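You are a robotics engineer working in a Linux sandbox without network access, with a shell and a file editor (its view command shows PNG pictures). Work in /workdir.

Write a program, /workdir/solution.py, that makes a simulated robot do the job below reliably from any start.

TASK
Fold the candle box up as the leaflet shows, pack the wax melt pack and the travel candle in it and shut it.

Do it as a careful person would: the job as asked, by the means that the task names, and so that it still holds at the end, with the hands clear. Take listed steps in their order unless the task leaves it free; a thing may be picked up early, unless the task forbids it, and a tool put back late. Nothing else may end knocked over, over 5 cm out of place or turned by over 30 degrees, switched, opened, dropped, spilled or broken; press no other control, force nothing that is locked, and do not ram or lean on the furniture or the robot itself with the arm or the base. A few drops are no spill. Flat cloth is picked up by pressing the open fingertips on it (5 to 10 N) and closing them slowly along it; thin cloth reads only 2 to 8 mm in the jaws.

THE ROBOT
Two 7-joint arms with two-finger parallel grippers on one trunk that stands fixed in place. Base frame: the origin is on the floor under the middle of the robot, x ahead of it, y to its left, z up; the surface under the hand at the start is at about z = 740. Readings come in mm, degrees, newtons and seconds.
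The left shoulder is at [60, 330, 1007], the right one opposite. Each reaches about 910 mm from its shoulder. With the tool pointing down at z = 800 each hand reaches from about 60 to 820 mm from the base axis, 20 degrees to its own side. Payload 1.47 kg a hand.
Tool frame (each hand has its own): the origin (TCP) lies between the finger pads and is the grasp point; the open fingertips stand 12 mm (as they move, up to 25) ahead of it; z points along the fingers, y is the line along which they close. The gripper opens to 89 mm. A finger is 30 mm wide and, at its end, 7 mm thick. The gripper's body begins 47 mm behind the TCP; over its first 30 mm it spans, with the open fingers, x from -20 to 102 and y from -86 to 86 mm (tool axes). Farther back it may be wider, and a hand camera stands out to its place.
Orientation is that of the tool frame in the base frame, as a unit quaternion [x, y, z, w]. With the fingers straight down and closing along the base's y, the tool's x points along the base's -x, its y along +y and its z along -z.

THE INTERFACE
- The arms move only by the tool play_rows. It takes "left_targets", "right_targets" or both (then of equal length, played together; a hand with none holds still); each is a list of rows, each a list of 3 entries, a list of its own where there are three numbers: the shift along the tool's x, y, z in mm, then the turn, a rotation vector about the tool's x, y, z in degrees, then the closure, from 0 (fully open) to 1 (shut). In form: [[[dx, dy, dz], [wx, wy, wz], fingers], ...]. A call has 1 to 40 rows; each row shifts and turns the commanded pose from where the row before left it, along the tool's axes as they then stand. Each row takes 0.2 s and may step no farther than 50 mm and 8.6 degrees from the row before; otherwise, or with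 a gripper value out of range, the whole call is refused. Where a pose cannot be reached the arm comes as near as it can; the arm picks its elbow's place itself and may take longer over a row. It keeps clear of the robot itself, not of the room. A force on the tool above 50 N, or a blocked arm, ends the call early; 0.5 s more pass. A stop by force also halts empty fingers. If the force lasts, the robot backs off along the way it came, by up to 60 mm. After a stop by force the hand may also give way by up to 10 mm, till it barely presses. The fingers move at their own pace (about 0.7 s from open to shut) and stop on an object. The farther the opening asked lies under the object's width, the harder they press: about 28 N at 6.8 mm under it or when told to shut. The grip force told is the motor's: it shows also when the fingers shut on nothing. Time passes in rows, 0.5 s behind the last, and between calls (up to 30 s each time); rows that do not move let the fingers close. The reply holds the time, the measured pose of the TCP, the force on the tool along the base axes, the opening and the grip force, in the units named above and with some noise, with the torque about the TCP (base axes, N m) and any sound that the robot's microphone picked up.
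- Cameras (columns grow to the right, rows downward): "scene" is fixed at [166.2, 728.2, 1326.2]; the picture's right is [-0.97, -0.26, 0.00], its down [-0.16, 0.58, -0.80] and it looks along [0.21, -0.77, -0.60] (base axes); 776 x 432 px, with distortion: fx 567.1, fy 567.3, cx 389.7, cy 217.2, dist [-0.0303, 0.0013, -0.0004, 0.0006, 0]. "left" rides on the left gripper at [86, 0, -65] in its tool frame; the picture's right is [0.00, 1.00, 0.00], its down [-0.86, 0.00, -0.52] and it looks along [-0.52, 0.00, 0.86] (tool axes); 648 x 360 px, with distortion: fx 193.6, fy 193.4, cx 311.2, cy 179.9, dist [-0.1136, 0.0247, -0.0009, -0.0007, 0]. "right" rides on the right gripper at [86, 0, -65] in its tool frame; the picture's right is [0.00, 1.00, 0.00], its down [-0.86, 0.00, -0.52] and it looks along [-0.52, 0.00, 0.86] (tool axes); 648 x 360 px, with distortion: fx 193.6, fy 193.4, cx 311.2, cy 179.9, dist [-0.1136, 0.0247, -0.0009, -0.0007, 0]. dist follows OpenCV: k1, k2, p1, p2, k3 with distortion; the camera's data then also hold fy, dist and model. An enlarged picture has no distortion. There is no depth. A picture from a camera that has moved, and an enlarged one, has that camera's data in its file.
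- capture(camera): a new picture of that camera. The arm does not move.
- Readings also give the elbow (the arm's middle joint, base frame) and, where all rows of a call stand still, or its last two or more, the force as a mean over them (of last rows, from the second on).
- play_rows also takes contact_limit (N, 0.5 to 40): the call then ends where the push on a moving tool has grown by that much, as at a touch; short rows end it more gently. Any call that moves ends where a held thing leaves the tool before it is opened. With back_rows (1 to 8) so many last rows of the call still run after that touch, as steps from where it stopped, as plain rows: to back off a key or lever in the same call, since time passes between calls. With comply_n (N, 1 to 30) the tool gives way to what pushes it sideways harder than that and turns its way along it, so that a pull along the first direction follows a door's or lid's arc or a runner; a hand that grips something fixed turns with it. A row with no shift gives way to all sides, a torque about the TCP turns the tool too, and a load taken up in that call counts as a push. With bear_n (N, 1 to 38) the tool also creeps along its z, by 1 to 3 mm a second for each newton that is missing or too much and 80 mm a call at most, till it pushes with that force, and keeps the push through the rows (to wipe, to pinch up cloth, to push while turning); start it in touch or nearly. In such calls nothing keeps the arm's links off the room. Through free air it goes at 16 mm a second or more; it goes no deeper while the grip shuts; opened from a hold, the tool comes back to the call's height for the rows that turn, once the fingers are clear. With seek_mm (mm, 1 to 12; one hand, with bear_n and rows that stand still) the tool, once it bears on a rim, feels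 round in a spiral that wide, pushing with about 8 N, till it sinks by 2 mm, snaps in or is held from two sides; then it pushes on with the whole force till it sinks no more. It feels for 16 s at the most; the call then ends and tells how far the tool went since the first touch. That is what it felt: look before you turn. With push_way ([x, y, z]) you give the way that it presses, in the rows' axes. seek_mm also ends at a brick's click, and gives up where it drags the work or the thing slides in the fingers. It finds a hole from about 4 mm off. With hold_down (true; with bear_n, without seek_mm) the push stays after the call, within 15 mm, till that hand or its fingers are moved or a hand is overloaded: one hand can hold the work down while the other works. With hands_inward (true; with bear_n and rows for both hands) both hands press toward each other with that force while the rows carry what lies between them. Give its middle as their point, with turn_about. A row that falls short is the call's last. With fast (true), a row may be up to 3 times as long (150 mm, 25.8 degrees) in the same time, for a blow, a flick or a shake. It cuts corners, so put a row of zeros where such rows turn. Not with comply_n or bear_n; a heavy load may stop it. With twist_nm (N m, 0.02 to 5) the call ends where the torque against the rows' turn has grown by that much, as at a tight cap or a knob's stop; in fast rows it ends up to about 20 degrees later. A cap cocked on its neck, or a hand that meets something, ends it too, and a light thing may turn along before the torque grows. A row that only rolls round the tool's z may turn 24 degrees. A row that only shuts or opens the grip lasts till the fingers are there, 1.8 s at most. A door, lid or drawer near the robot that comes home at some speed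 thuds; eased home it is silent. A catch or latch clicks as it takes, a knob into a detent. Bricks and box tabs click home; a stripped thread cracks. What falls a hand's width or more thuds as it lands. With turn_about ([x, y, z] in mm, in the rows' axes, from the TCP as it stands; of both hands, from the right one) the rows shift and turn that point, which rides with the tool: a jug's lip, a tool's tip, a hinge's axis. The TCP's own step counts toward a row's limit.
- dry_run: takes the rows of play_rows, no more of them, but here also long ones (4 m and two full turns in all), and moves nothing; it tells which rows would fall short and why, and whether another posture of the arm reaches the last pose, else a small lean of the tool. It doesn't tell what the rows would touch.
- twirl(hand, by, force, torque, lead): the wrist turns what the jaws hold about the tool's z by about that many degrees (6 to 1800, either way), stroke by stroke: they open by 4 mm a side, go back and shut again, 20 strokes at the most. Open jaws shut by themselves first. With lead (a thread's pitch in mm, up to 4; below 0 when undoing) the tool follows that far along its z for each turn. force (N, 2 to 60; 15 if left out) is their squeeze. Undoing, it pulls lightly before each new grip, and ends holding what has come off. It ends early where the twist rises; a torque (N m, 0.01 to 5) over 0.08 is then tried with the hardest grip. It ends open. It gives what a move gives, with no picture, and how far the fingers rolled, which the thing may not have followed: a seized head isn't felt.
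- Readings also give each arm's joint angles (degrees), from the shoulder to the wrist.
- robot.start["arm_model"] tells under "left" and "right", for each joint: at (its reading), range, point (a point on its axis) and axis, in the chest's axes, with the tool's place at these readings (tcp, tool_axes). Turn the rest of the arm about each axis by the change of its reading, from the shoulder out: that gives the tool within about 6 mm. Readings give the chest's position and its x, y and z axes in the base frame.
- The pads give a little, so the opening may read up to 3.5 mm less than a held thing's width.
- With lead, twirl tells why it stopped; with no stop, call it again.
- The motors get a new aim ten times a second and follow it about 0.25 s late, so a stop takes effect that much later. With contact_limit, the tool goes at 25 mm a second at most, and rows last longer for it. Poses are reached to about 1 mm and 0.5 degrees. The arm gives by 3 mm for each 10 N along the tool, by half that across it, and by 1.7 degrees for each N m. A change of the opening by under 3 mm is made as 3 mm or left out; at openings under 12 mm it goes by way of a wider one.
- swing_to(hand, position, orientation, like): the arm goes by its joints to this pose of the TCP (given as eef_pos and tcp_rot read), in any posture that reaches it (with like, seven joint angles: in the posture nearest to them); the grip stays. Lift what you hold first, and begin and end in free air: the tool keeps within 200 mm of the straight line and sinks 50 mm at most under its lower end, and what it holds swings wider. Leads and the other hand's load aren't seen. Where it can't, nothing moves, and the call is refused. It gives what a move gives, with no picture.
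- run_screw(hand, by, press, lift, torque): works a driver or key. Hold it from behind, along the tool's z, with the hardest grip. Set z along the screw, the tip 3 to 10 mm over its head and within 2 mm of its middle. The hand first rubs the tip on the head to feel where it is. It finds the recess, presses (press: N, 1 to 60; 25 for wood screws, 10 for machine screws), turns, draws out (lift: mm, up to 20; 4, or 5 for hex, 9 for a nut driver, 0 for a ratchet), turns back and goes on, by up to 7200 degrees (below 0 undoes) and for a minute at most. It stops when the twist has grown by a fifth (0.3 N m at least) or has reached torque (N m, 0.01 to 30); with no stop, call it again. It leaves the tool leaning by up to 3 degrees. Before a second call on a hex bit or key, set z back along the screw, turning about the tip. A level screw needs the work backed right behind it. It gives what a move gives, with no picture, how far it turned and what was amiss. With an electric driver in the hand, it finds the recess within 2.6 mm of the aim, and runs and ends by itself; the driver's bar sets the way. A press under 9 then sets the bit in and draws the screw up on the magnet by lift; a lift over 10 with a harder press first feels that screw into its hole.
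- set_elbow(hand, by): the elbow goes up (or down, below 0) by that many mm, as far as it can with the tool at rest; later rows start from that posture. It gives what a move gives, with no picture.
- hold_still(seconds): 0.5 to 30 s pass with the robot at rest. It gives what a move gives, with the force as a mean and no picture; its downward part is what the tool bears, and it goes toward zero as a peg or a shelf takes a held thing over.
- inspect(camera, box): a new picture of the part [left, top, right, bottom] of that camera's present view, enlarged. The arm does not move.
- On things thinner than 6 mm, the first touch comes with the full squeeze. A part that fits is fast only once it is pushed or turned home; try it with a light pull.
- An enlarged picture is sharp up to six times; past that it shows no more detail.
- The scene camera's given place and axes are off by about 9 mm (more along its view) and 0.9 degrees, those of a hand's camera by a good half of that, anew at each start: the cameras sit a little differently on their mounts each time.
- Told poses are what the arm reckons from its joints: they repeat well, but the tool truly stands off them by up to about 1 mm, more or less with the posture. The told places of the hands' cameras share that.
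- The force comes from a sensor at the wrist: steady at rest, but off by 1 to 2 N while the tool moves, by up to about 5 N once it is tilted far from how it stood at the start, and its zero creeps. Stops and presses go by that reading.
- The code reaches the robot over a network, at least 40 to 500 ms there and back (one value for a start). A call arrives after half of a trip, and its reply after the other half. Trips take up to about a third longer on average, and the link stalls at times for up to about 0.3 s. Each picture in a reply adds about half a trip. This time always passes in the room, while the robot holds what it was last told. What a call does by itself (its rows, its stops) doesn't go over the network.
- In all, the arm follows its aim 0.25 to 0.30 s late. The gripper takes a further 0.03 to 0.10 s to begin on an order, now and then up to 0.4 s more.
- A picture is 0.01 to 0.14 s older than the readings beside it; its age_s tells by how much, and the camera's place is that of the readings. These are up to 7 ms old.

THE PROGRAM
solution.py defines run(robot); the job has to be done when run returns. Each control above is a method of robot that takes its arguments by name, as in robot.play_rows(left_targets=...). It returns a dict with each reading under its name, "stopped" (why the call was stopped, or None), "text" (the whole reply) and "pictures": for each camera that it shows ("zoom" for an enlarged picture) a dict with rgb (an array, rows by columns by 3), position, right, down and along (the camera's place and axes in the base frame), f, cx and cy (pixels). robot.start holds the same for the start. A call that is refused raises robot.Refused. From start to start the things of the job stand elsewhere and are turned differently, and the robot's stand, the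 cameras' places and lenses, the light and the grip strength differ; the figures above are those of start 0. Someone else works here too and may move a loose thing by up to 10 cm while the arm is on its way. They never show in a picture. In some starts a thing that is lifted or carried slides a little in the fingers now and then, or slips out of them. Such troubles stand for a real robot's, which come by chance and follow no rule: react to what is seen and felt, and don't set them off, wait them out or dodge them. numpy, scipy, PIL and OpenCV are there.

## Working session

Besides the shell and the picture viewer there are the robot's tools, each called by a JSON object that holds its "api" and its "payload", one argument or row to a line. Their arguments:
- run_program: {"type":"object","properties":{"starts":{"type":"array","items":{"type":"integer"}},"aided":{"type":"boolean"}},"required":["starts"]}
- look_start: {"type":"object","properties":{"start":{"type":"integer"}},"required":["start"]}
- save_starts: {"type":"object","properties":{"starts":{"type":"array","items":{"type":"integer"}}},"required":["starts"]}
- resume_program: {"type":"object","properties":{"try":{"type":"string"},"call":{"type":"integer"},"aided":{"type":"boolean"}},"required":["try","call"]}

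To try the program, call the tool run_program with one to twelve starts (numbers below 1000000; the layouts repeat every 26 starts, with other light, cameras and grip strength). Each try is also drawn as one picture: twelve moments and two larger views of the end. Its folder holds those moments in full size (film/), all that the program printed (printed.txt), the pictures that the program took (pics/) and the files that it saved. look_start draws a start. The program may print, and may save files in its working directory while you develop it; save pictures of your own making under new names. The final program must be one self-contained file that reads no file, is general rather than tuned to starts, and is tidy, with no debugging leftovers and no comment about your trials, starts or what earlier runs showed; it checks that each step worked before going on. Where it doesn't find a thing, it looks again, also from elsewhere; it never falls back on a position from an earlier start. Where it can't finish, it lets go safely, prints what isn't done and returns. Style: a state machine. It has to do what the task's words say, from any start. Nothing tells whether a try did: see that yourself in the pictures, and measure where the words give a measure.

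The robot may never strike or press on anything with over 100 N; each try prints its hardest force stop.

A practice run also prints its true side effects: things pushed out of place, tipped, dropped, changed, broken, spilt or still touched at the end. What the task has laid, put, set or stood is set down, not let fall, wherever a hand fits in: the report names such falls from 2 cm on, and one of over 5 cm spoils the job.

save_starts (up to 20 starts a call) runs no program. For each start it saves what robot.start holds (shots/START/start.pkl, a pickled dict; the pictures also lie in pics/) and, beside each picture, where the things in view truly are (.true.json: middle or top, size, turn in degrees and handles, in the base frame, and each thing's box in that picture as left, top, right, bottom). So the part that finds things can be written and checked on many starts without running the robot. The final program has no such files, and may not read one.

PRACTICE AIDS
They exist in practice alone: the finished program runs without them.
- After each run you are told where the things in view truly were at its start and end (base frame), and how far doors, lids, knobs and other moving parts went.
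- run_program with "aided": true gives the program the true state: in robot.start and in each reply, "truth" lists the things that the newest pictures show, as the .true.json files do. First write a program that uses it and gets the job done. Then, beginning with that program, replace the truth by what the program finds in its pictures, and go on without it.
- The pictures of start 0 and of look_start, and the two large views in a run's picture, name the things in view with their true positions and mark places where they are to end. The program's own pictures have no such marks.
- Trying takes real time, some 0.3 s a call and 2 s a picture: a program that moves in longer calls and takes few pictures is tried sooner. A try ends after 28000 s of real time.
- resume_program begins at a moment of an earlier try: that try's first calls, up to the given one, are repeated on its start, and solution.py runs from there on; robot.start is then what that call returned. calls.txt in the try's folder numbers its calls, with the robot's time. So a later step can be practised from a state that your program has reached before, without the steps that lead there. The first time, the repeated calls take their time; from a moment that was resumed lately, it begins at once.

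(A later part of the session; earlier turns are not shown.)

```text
truly, at the end (base frame, mm): candle box middle [486.0, 50.0, 741.0], turned 180.0 degrees; candle box inside top [486.0, 48.0, 743.0], turned 180.0 degrees; candle box wall top middle [486.0, 111.0, 781.0], turned to 86.1 degrees (shut 90.0, open 0.0); candle box lid flap middle [486.0, 103.0, 764.0], turned to 85.3 degrees (shut 90.0, open 0.0); candle box inner wall middle [486.0, 107.0, 762.0], turned to 92.8 degrees (shut 90.0, open 0.0); candle box front wall middle [486.0, 114.0, 761.0], turned to 89.2 degrees (shut 90.0, open 0.0); candle box lid middle [486.0, 43.0, 780.0], turned to 94.0 degrees (shut 90.0, open 0.0); candle box right lid wing middle [420.0, 45.0, 765.0], turned to 86.9 degrees (shut 90.0, open 0.0); candle box right side middle [416.0, 50.0, 761.0], turned to 89.1 degrees (shut 90.0, open 0.0); candle box left lid wing middle [551.0, 45.0, 765.0], turned to 86.9 degrees (shut 90.0, open 0.0); candle box left side middle [555.0, 50.0, 761.0], turned to 89.1 degrees (shut 90.0, open 0.0); candle box back wall middle [485.0, -15.0, 761.0], turned to 86.8 degrees (shut 90.0, open 0.0); candle box left back ear middle [533.0, -11.0, 761.0], turned to 89.2 degrees (shut 90.0, open 0.0); box leaflet middle [745.0, -3.0, 873.0], turned -90.0 degrees; yellow t-shirt middle [390.0, 386.0, 768.0], its own corners (two of the hem, then the upper outer ends) [[327.0, 404.0, 742.0], [356.0, 317.0, 742.0], [386.0, 290.0, 741.0], [346.0, 468.0, 741.0]], the middle of its top edge [490.0, 365.0, 742.0], 20% lying open; towel middle [419.0, -311.0, 759.0], its own corners [[326.0, -314.0, 741.0], [409.0, -355.0, 741.0], [543.0, -332.0, 741.0], [490.0, -306.0, 772.0]], 20% lying open
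truly, parts that move: candle box inner wall turns from 90 (shut) to 0 (open) degrees: 0 at the start, 0 to 121 on the way, 92.8 at the end; candle box lid flap turns from 90 (shut) to 0 (open) degrees: 0 at the start, -0.1 to 108.4 on the way, 85.3 at the end; candle box wall top turns from 90 (shut) to 0 (open) degrees: 0 at the start, -0.1 to 87.9 on the way, 86.1 at the end; candle box left front ear turns from 90 (shut) to 0 (open) degrees: -0 at the start, -0.1 to 142 on the way, 89.5 at the end; candle box front wall turns from 90 (shut) to 0 (open) degrees: -0 at the start, -0.2 to 91.6 on the way, 89.2 at the end; candle box lid turns from 90 (shut) to 0 (open) degrees: -0 at the start, -1 to 94 on the way, 94 at the end; candle box right lid wing turns from 90 (shut) to 0 (open) degrees: 0 at the start, 0 to 99.5 on the way, 86.9 at the end; candle box left lid wing turns from 90 (shut) to 0 (open) degrees: 0 at the start, -0.6 to 95.2 on the way, 86.9 at the end
pack_wax: the wax melt pack slipped out.
The box is folded, packed and shut.

start 272: the program ran to its end; ended at 711 s after 363 calls; force stops 0; side effects: none; picture: runs/095_start272/film.png
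truly, at the start (base frame, mm): candle box middle [351.0, 173.0, 741.0], turned -172.0 degrees; wax melt pack middle [539.0, -82.0, 752.0], turned 172.0 degrees; candle box inside top [351.0, 171.0, 743.0], turned -172.0 degrees; travel candle middle [520.0, 173.0, 754.0], turned -124.0 degrees; yellow t-shirt middle [340.0, 436.0, 768.0], its own corners (two of the hem, then the upper outer ends) [[277.0, 454.0, 742.0], [306.0, 367.0, 742.0], [336.0, 340.0, 741.0], [296.0, 518.0, 741.0]], the middle of its top edge [440.0, 415.0, 742.0], 20% lying open; folded yellow t-shirt middle [620.0, 427.0, 771.0], turned -89.0 degrees; candle box lid flap middle [384.0, -61.0, 741.0], turned to 0.0 degrees (shut 90.0, open 0.0); folded yellow t-shirt middle [630.0, 431.0, 750.0], turned -91.0 degrees; candle box lid middle [374.0, 12.0, 741.0], turned to 0.0 degrees (shut 90.0, open 0.0); candle box left lid wing middle [452.0, 21.0, 741.0], turned to 0.0 degrees (shut 90.0, open 0.0); candle box left front ear middle [426.0, 270.0, 741.0], turned to -0.0 degrees (shut 90.0, open 0.0); candle box right lid wing middle [296.0, -1.0, 741.0], turned to 0.0 degrees (shut 90.0, open 0.0); candle box inner wall middle [332.0, 301.0, 741.0], turned to 0.0 degrees (shut 90.0, open 0.0); candle box wall top middle [335.0, 279.0, 741.0], turned to 0.0 degrees (shut 90.0, open 0.0); candle box back wall middle [362.0, 90.0, 741.0], turned to -0.0 degrees (shut 90.0, open 0.0); candle box front wall middle [339.0, 256.0, 741.0], turned to -0.0 degrees (shut 90.0, open 0.0)
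truly, at the end (base frame, mm): candle box middle [462.0, 113.0, 741.0], turned -180.0 degrees; candle box inside top [462.0, 111.0, 743.0], turned -180.0 degrees; candle box wall top middle [462.0, 174.0, 781.0], turned to 85.3 degrees (shut 90.0, open 0.0); candle box lid flap middle [462.0, 166.0, 764.0], turned to 85.4 degrees (shut 90.0, open 0.0); candle box inner wall middle [462.0, 170.0, 762.0], turned to 93.6 degrees (shut 90.0, open 0.0); candle box front wall middle [462.0, 177.0, 761.0], turned to 89.2 degrees (shut 90.0, open 0.0); candle box lid middle [462.0, 106.0, 780.0], turned to 93.8 degrees (shut 90.0, open 0.0); candle box right lid wing middle [397.0, 108.0, 766.0], turned to 86.9 degrees (shut 90.0, open 0.0); candle box right side middle [393.0, 113.0, 761.0], turned to 89.1 degrees (shut 90.0, open 0.0); candle box left lid wing middle [527.0, 109.0, 766.0], turned to 86.9 degrees (shut 90.0, open 0.0); candle box left side middle [531.0, 113.0, 761.0], turned to 89.1 degrees (shut 90.0, open 0.0); candle box back wall middle [462.0, 48.0, 761.0], turned to 86.8 degrees (shut 90.0, open 0.0); candle box left back ear middle [509.0, 52.0, 761.0], turned to 89.2 degrees (shut 90.0, open 0.0); box leaflet middle [697.0, 63.0, 873.0], turned -89.0 degrees; yellow t-shirt middle [338.0, 435.0, 766.0], its own corners (two of the hem, then the upper outer ends) [[276.0, 455.0, 742.0], [300.0, 366.0, 742.0], [332.0, 343.0, 745.0], [296.0, 518.0, 741.0]], the middle of its top edge [440.0, 414.0, 742.0], 20% lying open; folded yellow t-shirt middle [620.0, 427.0, 771.0], turned -89.0 degrees
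truly, parts that move: candle box lid flap turns from 90 (shut) to 0 (open) degrees: 0 at the start, 0 to 109 on the way, 85.4 at the end; candle box lid turns from 90 (shut) to 0 (open) degrees: 0 at the start, -1.6 to 93.8 on the way, 93.8 at the end; candle box left lid wing turns from 90 (shut) to 0 (open) degrees: 0 at the start, -0.2 to 95.2 on the way, 86.9 at the end; candle box left front ear turns from 90 (shut) to 0 (open) degrees: -0 at the start, -0 to 142.4 on the way, 89.5 at the end; candle box right lid wing turns from 90 (shut) to 0 (open) degrees: 0 at the start, -0.3 to 96.9 on the way, 86.9 at the end; candle box inner wall turns from 90 (shut) to 0 (open) degrees: 0 at the start, 0 to 120.8 on the way, 93.6 at the end; candle box wall top turns from 90 (shut) to 0 (open) degrees: 0 at the start, -0.1 to 87 on the way, 85.3 at the end; candle box back wall turns from 90 (shut) to 0 (open) degrees: -0 at the start, -0.9 to 90.7 on the way, 86.8 at the end
The box is folded, packed and shut.

start 273: the program ran to its end; ended at 678 s after 356 calls; force stops 0; side effects: none; picture: runs/095_start273/film.png
truly, at the start (base frame, mm): candle box middle [384.0, 93.0, 741.0], turned 174.0 degrees; wax melt pack middle [532.0, -108.0, 752.0], turned 26.0 degrees; candle box inside top [384.0, 91.0, 743.0], turned 174.0 degrees; travel candle middle [548.0, 204.0, 754.0], turned -73.0 degrees; candle box left lid wing middle [445.0, -79.0, 741.0], turned to 0.0 degrees (shut 90.0, open 0.0); candle box lid middle [367.0, -69.0, 741.0], turned to -0.0 degrees (shut 90.0, open 0.0); candle box inner wall middle [398.0, 221.0, 741.0], turned to 0.0 degrees (shut 90.0, open 0.0); candle box left front ear middle [481.0, 168.0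, 741.0], turned to -0.0 degrees (shut 90.0, open 0.0); candle box wall top middle [395.0, 199.0, 741.0], turned to 0.0 degrees (shut 90.0, open 0.0); candle box lid flap middle [359.0, -142.0, 741.0], turned to 0.0 degrees (shut 90.0, open 0.0); candle box left back ear middle [463.0, 1.0, 741.0], turned to 0.0 degrees (shut 90.0, open 0.0); candle box front wall middle [393.0, 176.0, 741.0], turned to -0.0 degrees (shut 90.0, open 0.0); candle box back wall middle [375.0, 9.0, 741.0], turned to -0.0 degrees (shut 90.0, open 0.0); towel middle [369.0, -261.0, 759.0], its own corners [[275.0, -264.0, 741.0], [359.0, -305.0, 741.0], [493.0, -282.0, 741.0], [440.0, -256.0, 772.0]], 20% lying open; candle box right lid wing middle [289.0, -63.0, 741.0], turned to 0.0 degrees (shut 90.0, open 0.0); candle box left side middle [472.0, 83.0, 741.0], turned to -0.0 degrees (shut 90.0, open 0.0)
truly, at the end (base frame, mm): candle box middle [464.0, 115.0, 741.0], turned -179.0 degrees; candle box inside top [464.0, 114.0, 743.0], turned -179.0 degrees; candle box wall top middle [463.0, 176.0, 781.0], turned to 86.1 degrees (shut 90.0, open 0.0); candle box lid flap middle [464.0, 168.0, 764.0], turned to 85.3 degrees (shut 90.0, open 0.0); candle box inner wall middle [463.0, 172.0, 762.0], turned to 92.9 degrees (shut 90.0, open 0.0); candle box front wall middle [463.0, 180.0, 761.0], turned to 89.2 degrees (shut 90.0, open 0.0); candle box lid middle [465.0, 108.0, 780.0], turned to 94.0 degrees (shut 90.0, open 0.0); candle box right lid wing middle [399.0, 109.0, 765.0], turned to 86.9 degrees (shut 90.0, open 0.0); candle box right side middle [395.0, 114.0, 761.0], turned to 89.1 degrees (shut 90.0, open 0.0); candle box left lid wing middle [530.0, 112.0, 765.0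], turned to 86.9 degrees (shut 90.0, open 0.0); candle box left side middle [534.0, 116.0, 761.0], turned to 89.1 degrees (shut 90.0, open 0.0); candle box back wall middle [466.0, 50.0, 761.0], turned to 86.8 degrees (shut 90.0, open 0.0); candle box left back ear middle [512.0, 55.0, 761.0], turned to 89.2 degrees (shut 90.0, open 0.0); box leaflet middle [698.0, 30.0, 873.0], turned -90.0 degrees; yellow t-shirt middle [340.0, 436.0, 768.0], its own corners (two of the hem, then the upper outer ends) [[277.0, 454.0, 742.0], [306.0, 367.0, 742.0], [336.0, 340.0, 741.0], [296.0, 518.0, 741.0]], the middle of its top edge [440.0, 415.0, 742.0], 21% lying open; folded yellow t-shirt middle [620.0, 427.0, 771.0], turned -89.0 degrees
truly, parts that move: candle box left lid wing turns from 90 (shut) to 0 (open) degrees: 0 at the start, -0.3 to 94.8 on the way, 86.9 at the end; candle box lid turns from 90 (shut) to 0 (open) degrees: -0 at the start, -2.7 to 94 on the way, 94 at the end; candle box inner wall turns from 90 (shut) to 0 (open) degrees: 0 at the start, 0 to 121.3 on the way, 92.9 at the end; candle box left front ear turns from 90 (shut) to 0 (open) degrees: -0 at the start, -0 to 142.5 on the way, 89.5 at the end; candle box wall top turns from 90 (shut) to 0 (open) degrees: 0 at the start, -0.1 to 87.7 on the way, 86.1 at the end; candle box lid flap turns from 90 (shut) to 0 (open) degrees: 0 at the start, -0.3 to 107.4 on the way, 85.3 at the end; candle box left back ear turns from 90 (shut) to 0 (open) degrees: 0 at the start, 0 to 141.9 on the way, 89.2 at the end; candle box front wall turns from 90 (shut) to 0 (open) degrees: -0 at the start, -1.2 to 91.7 on the way, 89.2 at the end
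The box is folded, packed and shut.

start 274: the program ran to its end; ended at 712 s after 337 calls; force stops 0; side effects: none; picture: runs/095_start274/film.png
truly, at the start (base frame, mm): candle box middle [449.0, 88.0, 741.0], turned -168.0 degrees; wax melt pack middle [625.0, -106.0, 752.0], turned -19.0 degrees; candle box inside top [450.0, 86.0, 743.0], turned -168.0 degrees; travel candle middle [626.0, 176.0, 754.0], turned -103.0 degrees; candle box right lid wing middle [408.0, -90.0, 741.0], turned to 0.0 degrees (shut 90.0, open 0.0); candle box lid flap middle [500.0, -143.0, 741.0], turned to 0.0 degrees (shut 90.0, open 0.0); candle box lid middle [484.0, -70.0, 741.0], turned to -0.0 degrees (shut 90.0, open 0.0); towel middle [469.0, -261.0, 759.0], its own corners [[375.0, -264.0, 741.0], [459.0, -305.0, 741.0], [593.0, -282.0, 741.0], [540.0, -256.0, 772.0]], 20% lying open; candle box right back ear middle [381.0, -12.0, 741.0], turned to 0.0 degrees (shut 90.0, open 0.0); candle box back wall middle [467.0, 6.0, 741.0], turned to -0.0 degrees (shut 90.0, open 0.0); candle box left lid wing middle [562.0, -56.0, 741.0], turned to 0.0 degrees (shut 90.0, open 0.0); yellow t-shirt middle [440.0, 436.0, 768.0], its own corners (two of the hem, then the upper outer ends) [[377.0, 454.0, 742.0], [406.0, 367.0, 742.0], [436.0, 340.0, 741.0], [396.0, 518.0, 741.0]], the middle of its top edge [540.0, 415.0, 742.0], 20% lying open; candle box left front ear middle [517.0, 190.0, 741.0], turned to -0.0 degrees (shut 90.0, open 0.0); candle box left back ear middle [553.0, 26.0, 741.0], turned to 0.0 degrees (shut 90.0, open 0.0); candle box inner wall middle [422.0, 214.0, 741.0], turned to 0.0 degrees (shut 90.0, open 0.0); candle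 box wall top middle [426.0, 192.0, 741.0], turned to 0.0 degrees (shut 90.0, open 0.0)
truly, at the end (base frame, mm): candle box middle [491.0, 113.0, 741.0], turned 180.0 degrees; candle box inside top [491.0, 112.0, 743.0], turned 180.0 degrees; candle box wall top middle [491.0, 174.0, 781.0], turned to 86.2 degrees (shut 90.0, open 0.0); candle box lid flap middle [491.0, 166.0, 764.0], turned to 85.2 degrees (shut 90.0, open 0.0); candle box inner wall middle [491.0, 171.0, 762.0], turned to 92.7 degrees (shut 90.0, open 0.0); candle box front wall middle [491.0, 178.0, 761.0], turned to 89.2 degrees (shut 90.0, open 0.0); candle box lid middle [491.0, 106.0, 780.0], turned to 94.1 degrees (shut 90.0, open 0.0); candle box right side middle [422.0, 114.0, 761.0], turned to 89.1 degrees (shut 90.0, open 0.0); candle box left lid wing middle [556.0, 108.0, 765.0], turned to 86.9 degrees (shut 90.0, open 0.0); candle box left side middle [560.0, 113.0, 761.0], turned to 89.1 degrees (shut 90.0, open 0.0); candle box back wall middle [491.0, 48.0, 761.0], turned to 86.8 degrees (shut 90.0, open 0.0); candle box left back ear middle [538.0, 52.0, 761.0], turned to 89.2 degrees (shut 90.0, open 0.0); box leaflet middle [800.0, 34.0, 873.0], turned -89.0 degrees; yellow t-shirt middle [440.0, 436.0, 768.0], its own corners (two of the hem, then the upper outer ends) [[377.0, 454.0, 742.0], [406.0, 367.0, 742.0], [436.0, 340.0, 741.0], [396.0, 518.0, 741.0]], the middle of its top edge [540.0, 415.0, 742.0], 20% lying open; towel middle [469.0, -261.0, 759.0], its own corners [[375.0, -264.0, 741.0], [459.0, -305.0, 741.0], [593.0, -282.0, 741.0], [540.0, -256.0, 772.0]], 20% lying open; folded yellow t-shirt middle [720.0, 427.0, 771.0], turned -89.0 degrees
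truly, parts that move: candle box right lid wing turns from 90 (shut) to 0 (open) degrees: 0 at the start, 0 to 99.7 on the way, 86.9 at the end; candle box lid flap turns from 90 (shut) to 0 (open) degrees: 0 at the start, -0.2 to 109.1 on the way, 85.2 at the end; candle box lid turns from 90 (shut) to 0 (open) degrees: -0 at the start, -0.7 to 94.1 on the way, 94.1 at the end; candle box right back ear turns from 90 (shut) to 0 (open) degrees: 0 at the start, 0 to 142.7 on the way, 89.2 at the end; candle box back wall turns from 90 (shut) to 0 (open) degrees: -0 at the start, -0.5 to 90.7 on the way, 86.8 at the end; candle box left lid wing turns from 90 (shut) to 0 (open) degrees: 0 at the start, -0.9 to 95.6 on the way, 86.9 at the end; candle box left front ear turns from 90 (shut) to 0 (open) degrees: -0 at the start, -0 to 142.2 on the way, 89.5 at the end; candle box left back ear turns from 90 (shut) to 0 (open) degrees: 0 at the start, -0.1 to 142 on the way, 89.2 at the end
The box is folded, packed and shut.

start 275: the program ran to its end; ended at 834 s after 468 calls; force stops 0; side effects: none; picture: runs/095_start275/film.png
truly, at the start (base frame, mm): candle box middle [452.0, 96.0, 742.0], turned 164.0 degrees; wax melt pack middle [588.0, -181.0, 752.0], turned -165.0 degrees; candle box inside top [451.0, 95.0, 744.0], turned 164.0 degrees; travel candle middle [629.0, 148.0, 754.0], turned -57.0 degrees; candle box lid flap middle [387.0, -131.0, 742.0], turned to 0.0 degrees (shut 90.0, open 0.0); candle box left lid wing middle [482.0, -84.0, 742.0], turned to 0.0 degrees (shut 90.0, open 0.0); candle box lid middle [407.0, -59.0, 742.0], turned to 0.2 degrees (shut 90.0, open 0.0); candle box left back ear middle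 [514.0, -8.0, 742.0], turned to 0.2 degrees (shut 90.0, open 0.0); candle box right lid wing middle [331.0, -40.0, 742.0], turned to -0.0 degrees (shut 90.0, open 0.0); candle box back wall middle [429.0, 16.0, 742.0], turned to 0.2 degrees (shut 90.0, open 0.0); candle box right front ear middle [390.0, 203.0, 743.0], turned to -0.0 degrees (shut 90.0, open 0.0); candle box front wall middle [475.0, 177.0, 743.0], turned to 0.0 degrees (shut 90.0, open 0.0); candle box wall top middle [481.0, 199.0, 743.0], turned to 0.0 degrees (shut 90.0, open 0.0); candle box inner wall middle [488.0, 221.0, 743.0], turned to 0.0 degrees (shut 90.0, open 0.0); candle box right side middle [367.0, 121.0, 742.0], turned to -0.0 degrees (shut 90.0, open 0.0); yellow t-shirt middle [440.0, 336.0, 768.0], its own corners (two of the hem, then the upper outer ends) [[377.0, 354.0, 742.0], [406.0, 267.0, 742.0], [436.0, 240.0, 741.0], [396.0, 418.0, 741.0]], the middle of its top edge [540.0, 315.0, 742.0], 21% lying open
truly, at the end (base frame, mm): candle box middle [485.0, 19.0, 741.0], turned 180.0 degrees; candle box inside top [485.0, 17.0, 743.0], turned 180.0 degrees; candle box wall top middle [485.0, 80.0, 781.0], turned to 85.5 degrees (shut 90.0, open 0.0); candle box lid flap middle [485.0, 71.0, 764.0], turned to 85.3 degrees (shut 90.0, open 0.0); candle box inner wall middle [485.0, 76.0, 762.0], turned to 93.4 degrees (shut 90.0, open 0.0); candle box front wall middle [485.0, 83.0, 761.0], turned to 89.2 degrees (shut 90.0, open 0.0); candle box lid middle [485.0, 12.0, 780.0], turned to 94.0 degrees (shut 90.0, open 0.0); candle box right side middle [415.0, 19.0, 761.0], turned to 89.1 degrees (shut 90.0, open 0.0); candle box left lid wing middle [550.0, 14.0, 765.0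], turned to 86.9 degrees (shut 90.0, open 0.0); candle box left side middle [554.0, 19.0, 761.0], turned to 89.1 degrees (shut 90.0, open 0.0); candle box back wall middle [485.0, -47.0, 761.0], turned to 86.8 degrees (shut 90.0, open 0.0); candle box left back ear middle [532.0, -42.0, 761.0], turned to 89.2 degrees (shut 90.0, open 0.0); yellow t-shirt middle [450.0, 318.0, 765.0], its own corners (two of the hem, then the upper outer ends) [[380.0, 322.0, 742.0], [451.0, 240.0, 741.0], [468.0, 231.0, 756.0], [384.0, 407.0, 741.0]], the middle of its top edge [553.0, 317.0, 742.0], 21% lying open; box leaflet middle [800.0, -36.0, 873.0], turned -90.0 degrees; towel middle [469.0, -361.0, 759.0], its own corners [[375.0, -364.0, 741.0], [459.0, -405.0, 741.0], [593.0, -382.0, 741.0], [540.0, -356.0, 772.0]], 20% lying open; folded yellow t-shirt middle [720.0, 327.0, 771.0], turned -89.0 degrees
truly, parts that move: candle box lid flap turns from 90 (shut) to 0 (open) degrees: 0 at the start, 0 to 109 on the way, 85.3 at the end; candle box left lid wing turns from 90 (shut) to 0 (open) degrees: 0 at the start, -1 to 95.1 on the way, 86.9 at the end; candle box lid turns from 90 (shut) to 0 (open) degrees: 0.2 at the start, -0.6 to 94 on the way, 94 at the end; candle box left back ear turns from 90 (shut) to 0 (open) degrees: 0.2 at the start, 0.2 to 141.9 on the way, 89.2 at the end; candle box right lid wing turns from 90 (shut) to 0 (open) degrees: -0 at the start, -0 to 102 on the way, 86.9 at the end; candle box back wall turns from 90 (shut) to 0 (open) degrees: 0.2 at the start, -1 to 90.6 on the way, 86.8 at the end; candle box right front ear turns from 90 (shut) to 0 (open) degrees: -0 at the start, -0.5 to 142.6 on the way, 89.5 at the end; candle box front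 wall turns from 90 (shut) to 0 (open) degrees: 0 at the start, -0.6 to 91.6 on the way, 89.2 at the end
crease_near_side: the finger did not find its touch.
free_blank: the cloth did not come off the blank.
free_blank: the box was not to be made out.
free_blank: the box was not to be made out.
The box is folded, packed and shut.
```

```bash
cd /workdir; cmp solution.py dev/final095.py && echo same; ls runs/095_start271/pics | tail -70 | tr '\n' ' '; python - <<'E'
import cv2, glob, numpy as np
ims=[]
for n in [259,*range(265,276)]:
    fs=sorted(glob.glob(f'/workdir/runs/095_start{n}/pics/*_left.png')) if n!=259 else sorted(glob.glob(f'/workdir/runs/095_start{n}/pics/*_right.png'))
    im=cv2.imread(fs[-1]); im=cv2.resize(im,(432,240)); cv2.putText(im,str(n),(5,22),0,.8,(0,255,255),2); ims.append(im)
cv2.imwrite('/tmp/end095.png',np.vstack([np.hstack(ims[i:i+3]) for i in range(0,12,3)]))
E
```

```text
same
284_right.json 284_right.png 287_left.json 287_left.png 288_right.json 288_right.png 289_right.json 289_right.png 291_right.json 291_right.png 293_right.json 293_right.png 299_left.json 299_left.png 300_right.json 300_right.png 306_right.json 306_right.png 310_left.json 310_left.png 311_right.json 311_right.png 312_left.json 312_left.png 314_left.json 314_left.png 316_left.json 316_left.png 322_left.json 322_left.png 323_right.json 323_right.png 329_left.json 329_left.png 333_left.json 333_left.png 334_right.json 334_right.png 345_left.json 345_left.png 346_right.json 346_right.png 349_left.json 349_left.png 350_right.json 350_right.png 371_left.json 371_left.png 372_right.json 372_right.png 376_left.json 376_left.png 377_right.json 377_right.png 389_left.json 389_left.png 390_right.json 390_right.png 391_left.json 391_left.png 394_left.json 394_left.png 395_right.json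 395_right.png 408_left.json 408_left.png 409_right.json 409_right.png 410_left.json 410_left.png 
```

View /tmp/end095.png

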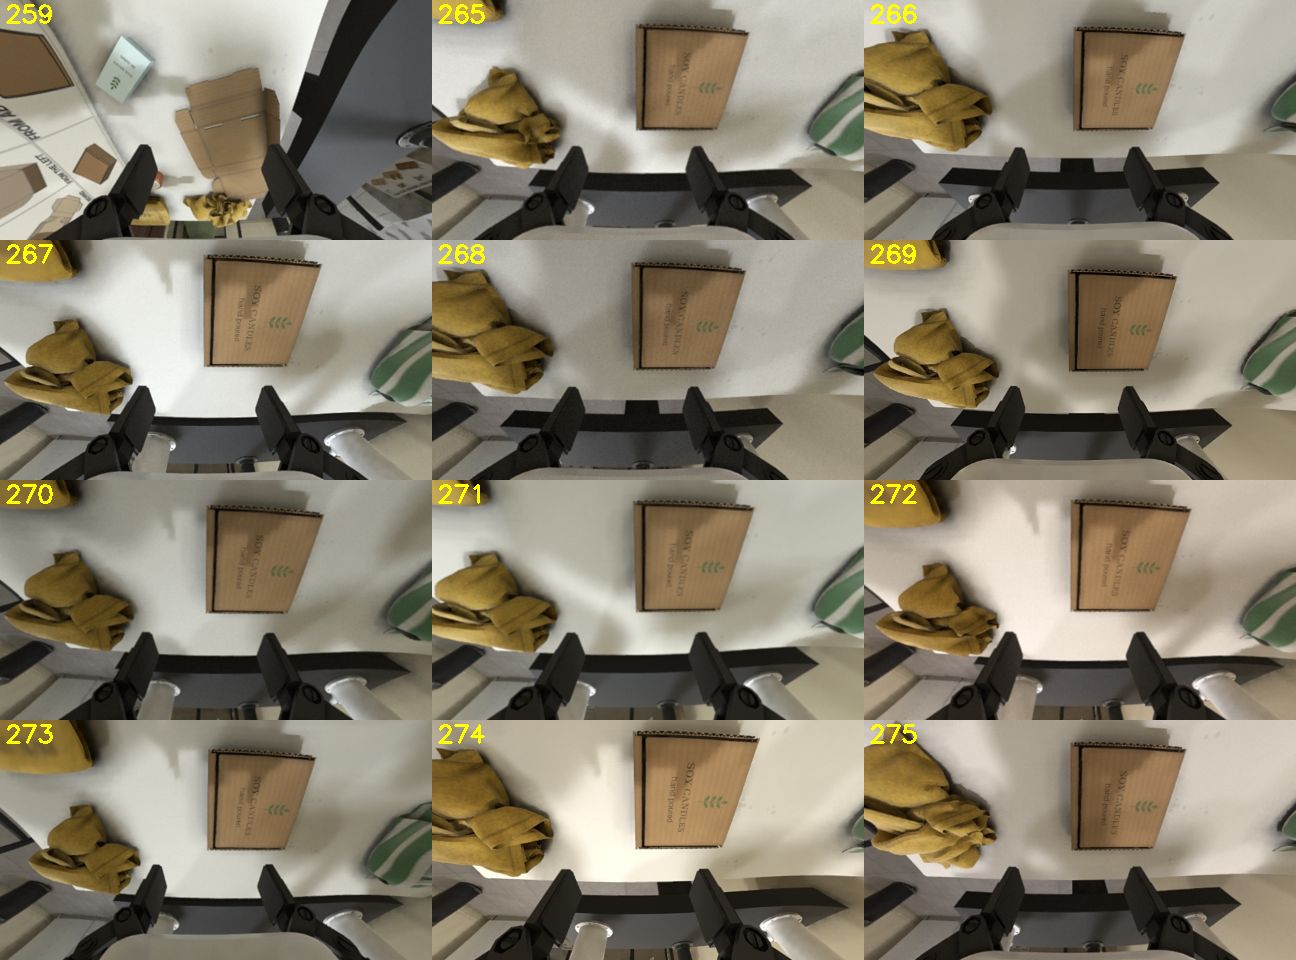

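View /workdir/runs/095_start259/film.png

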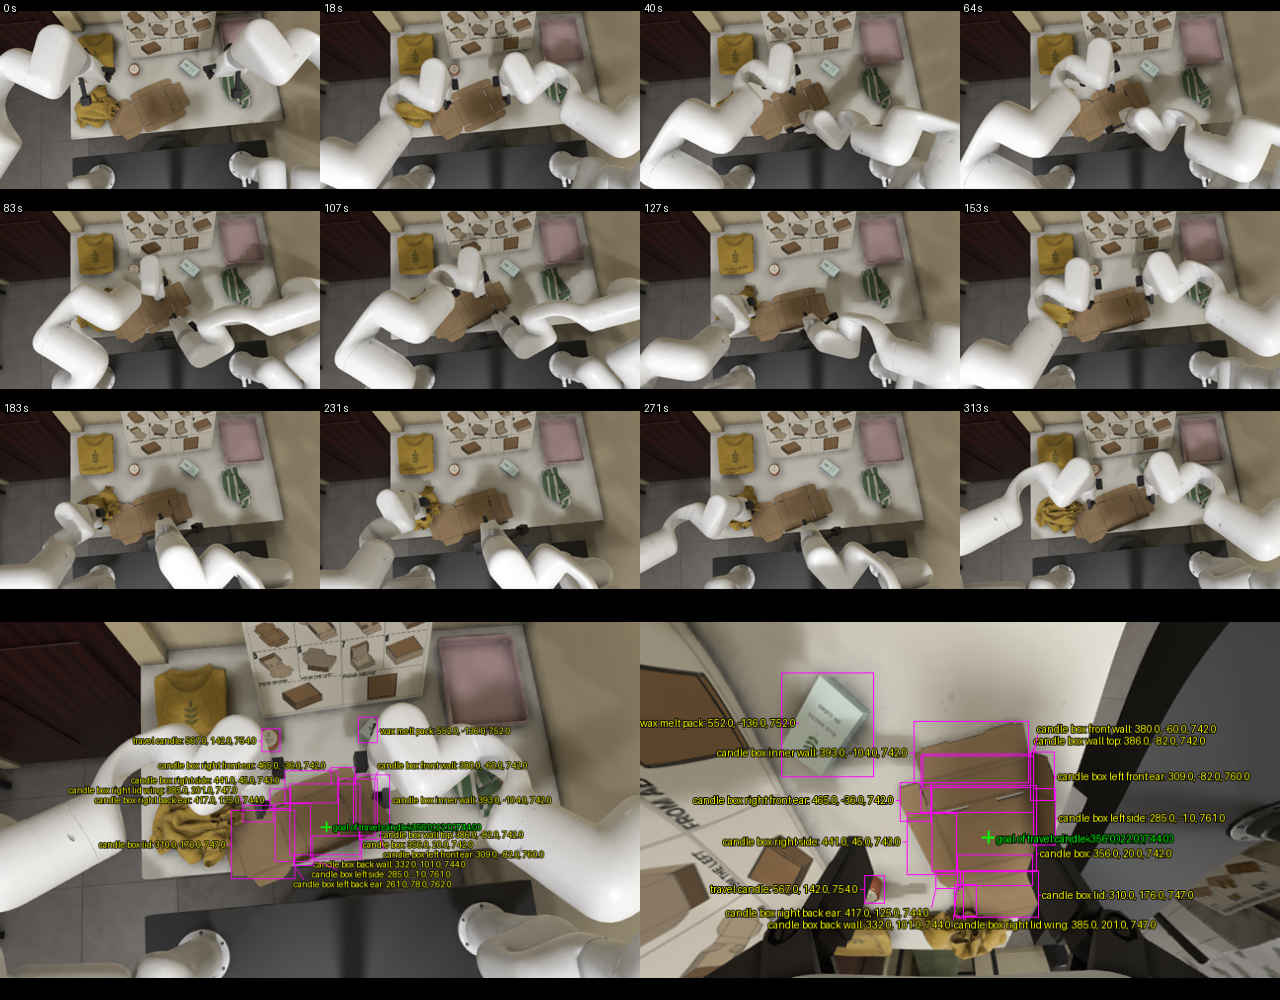

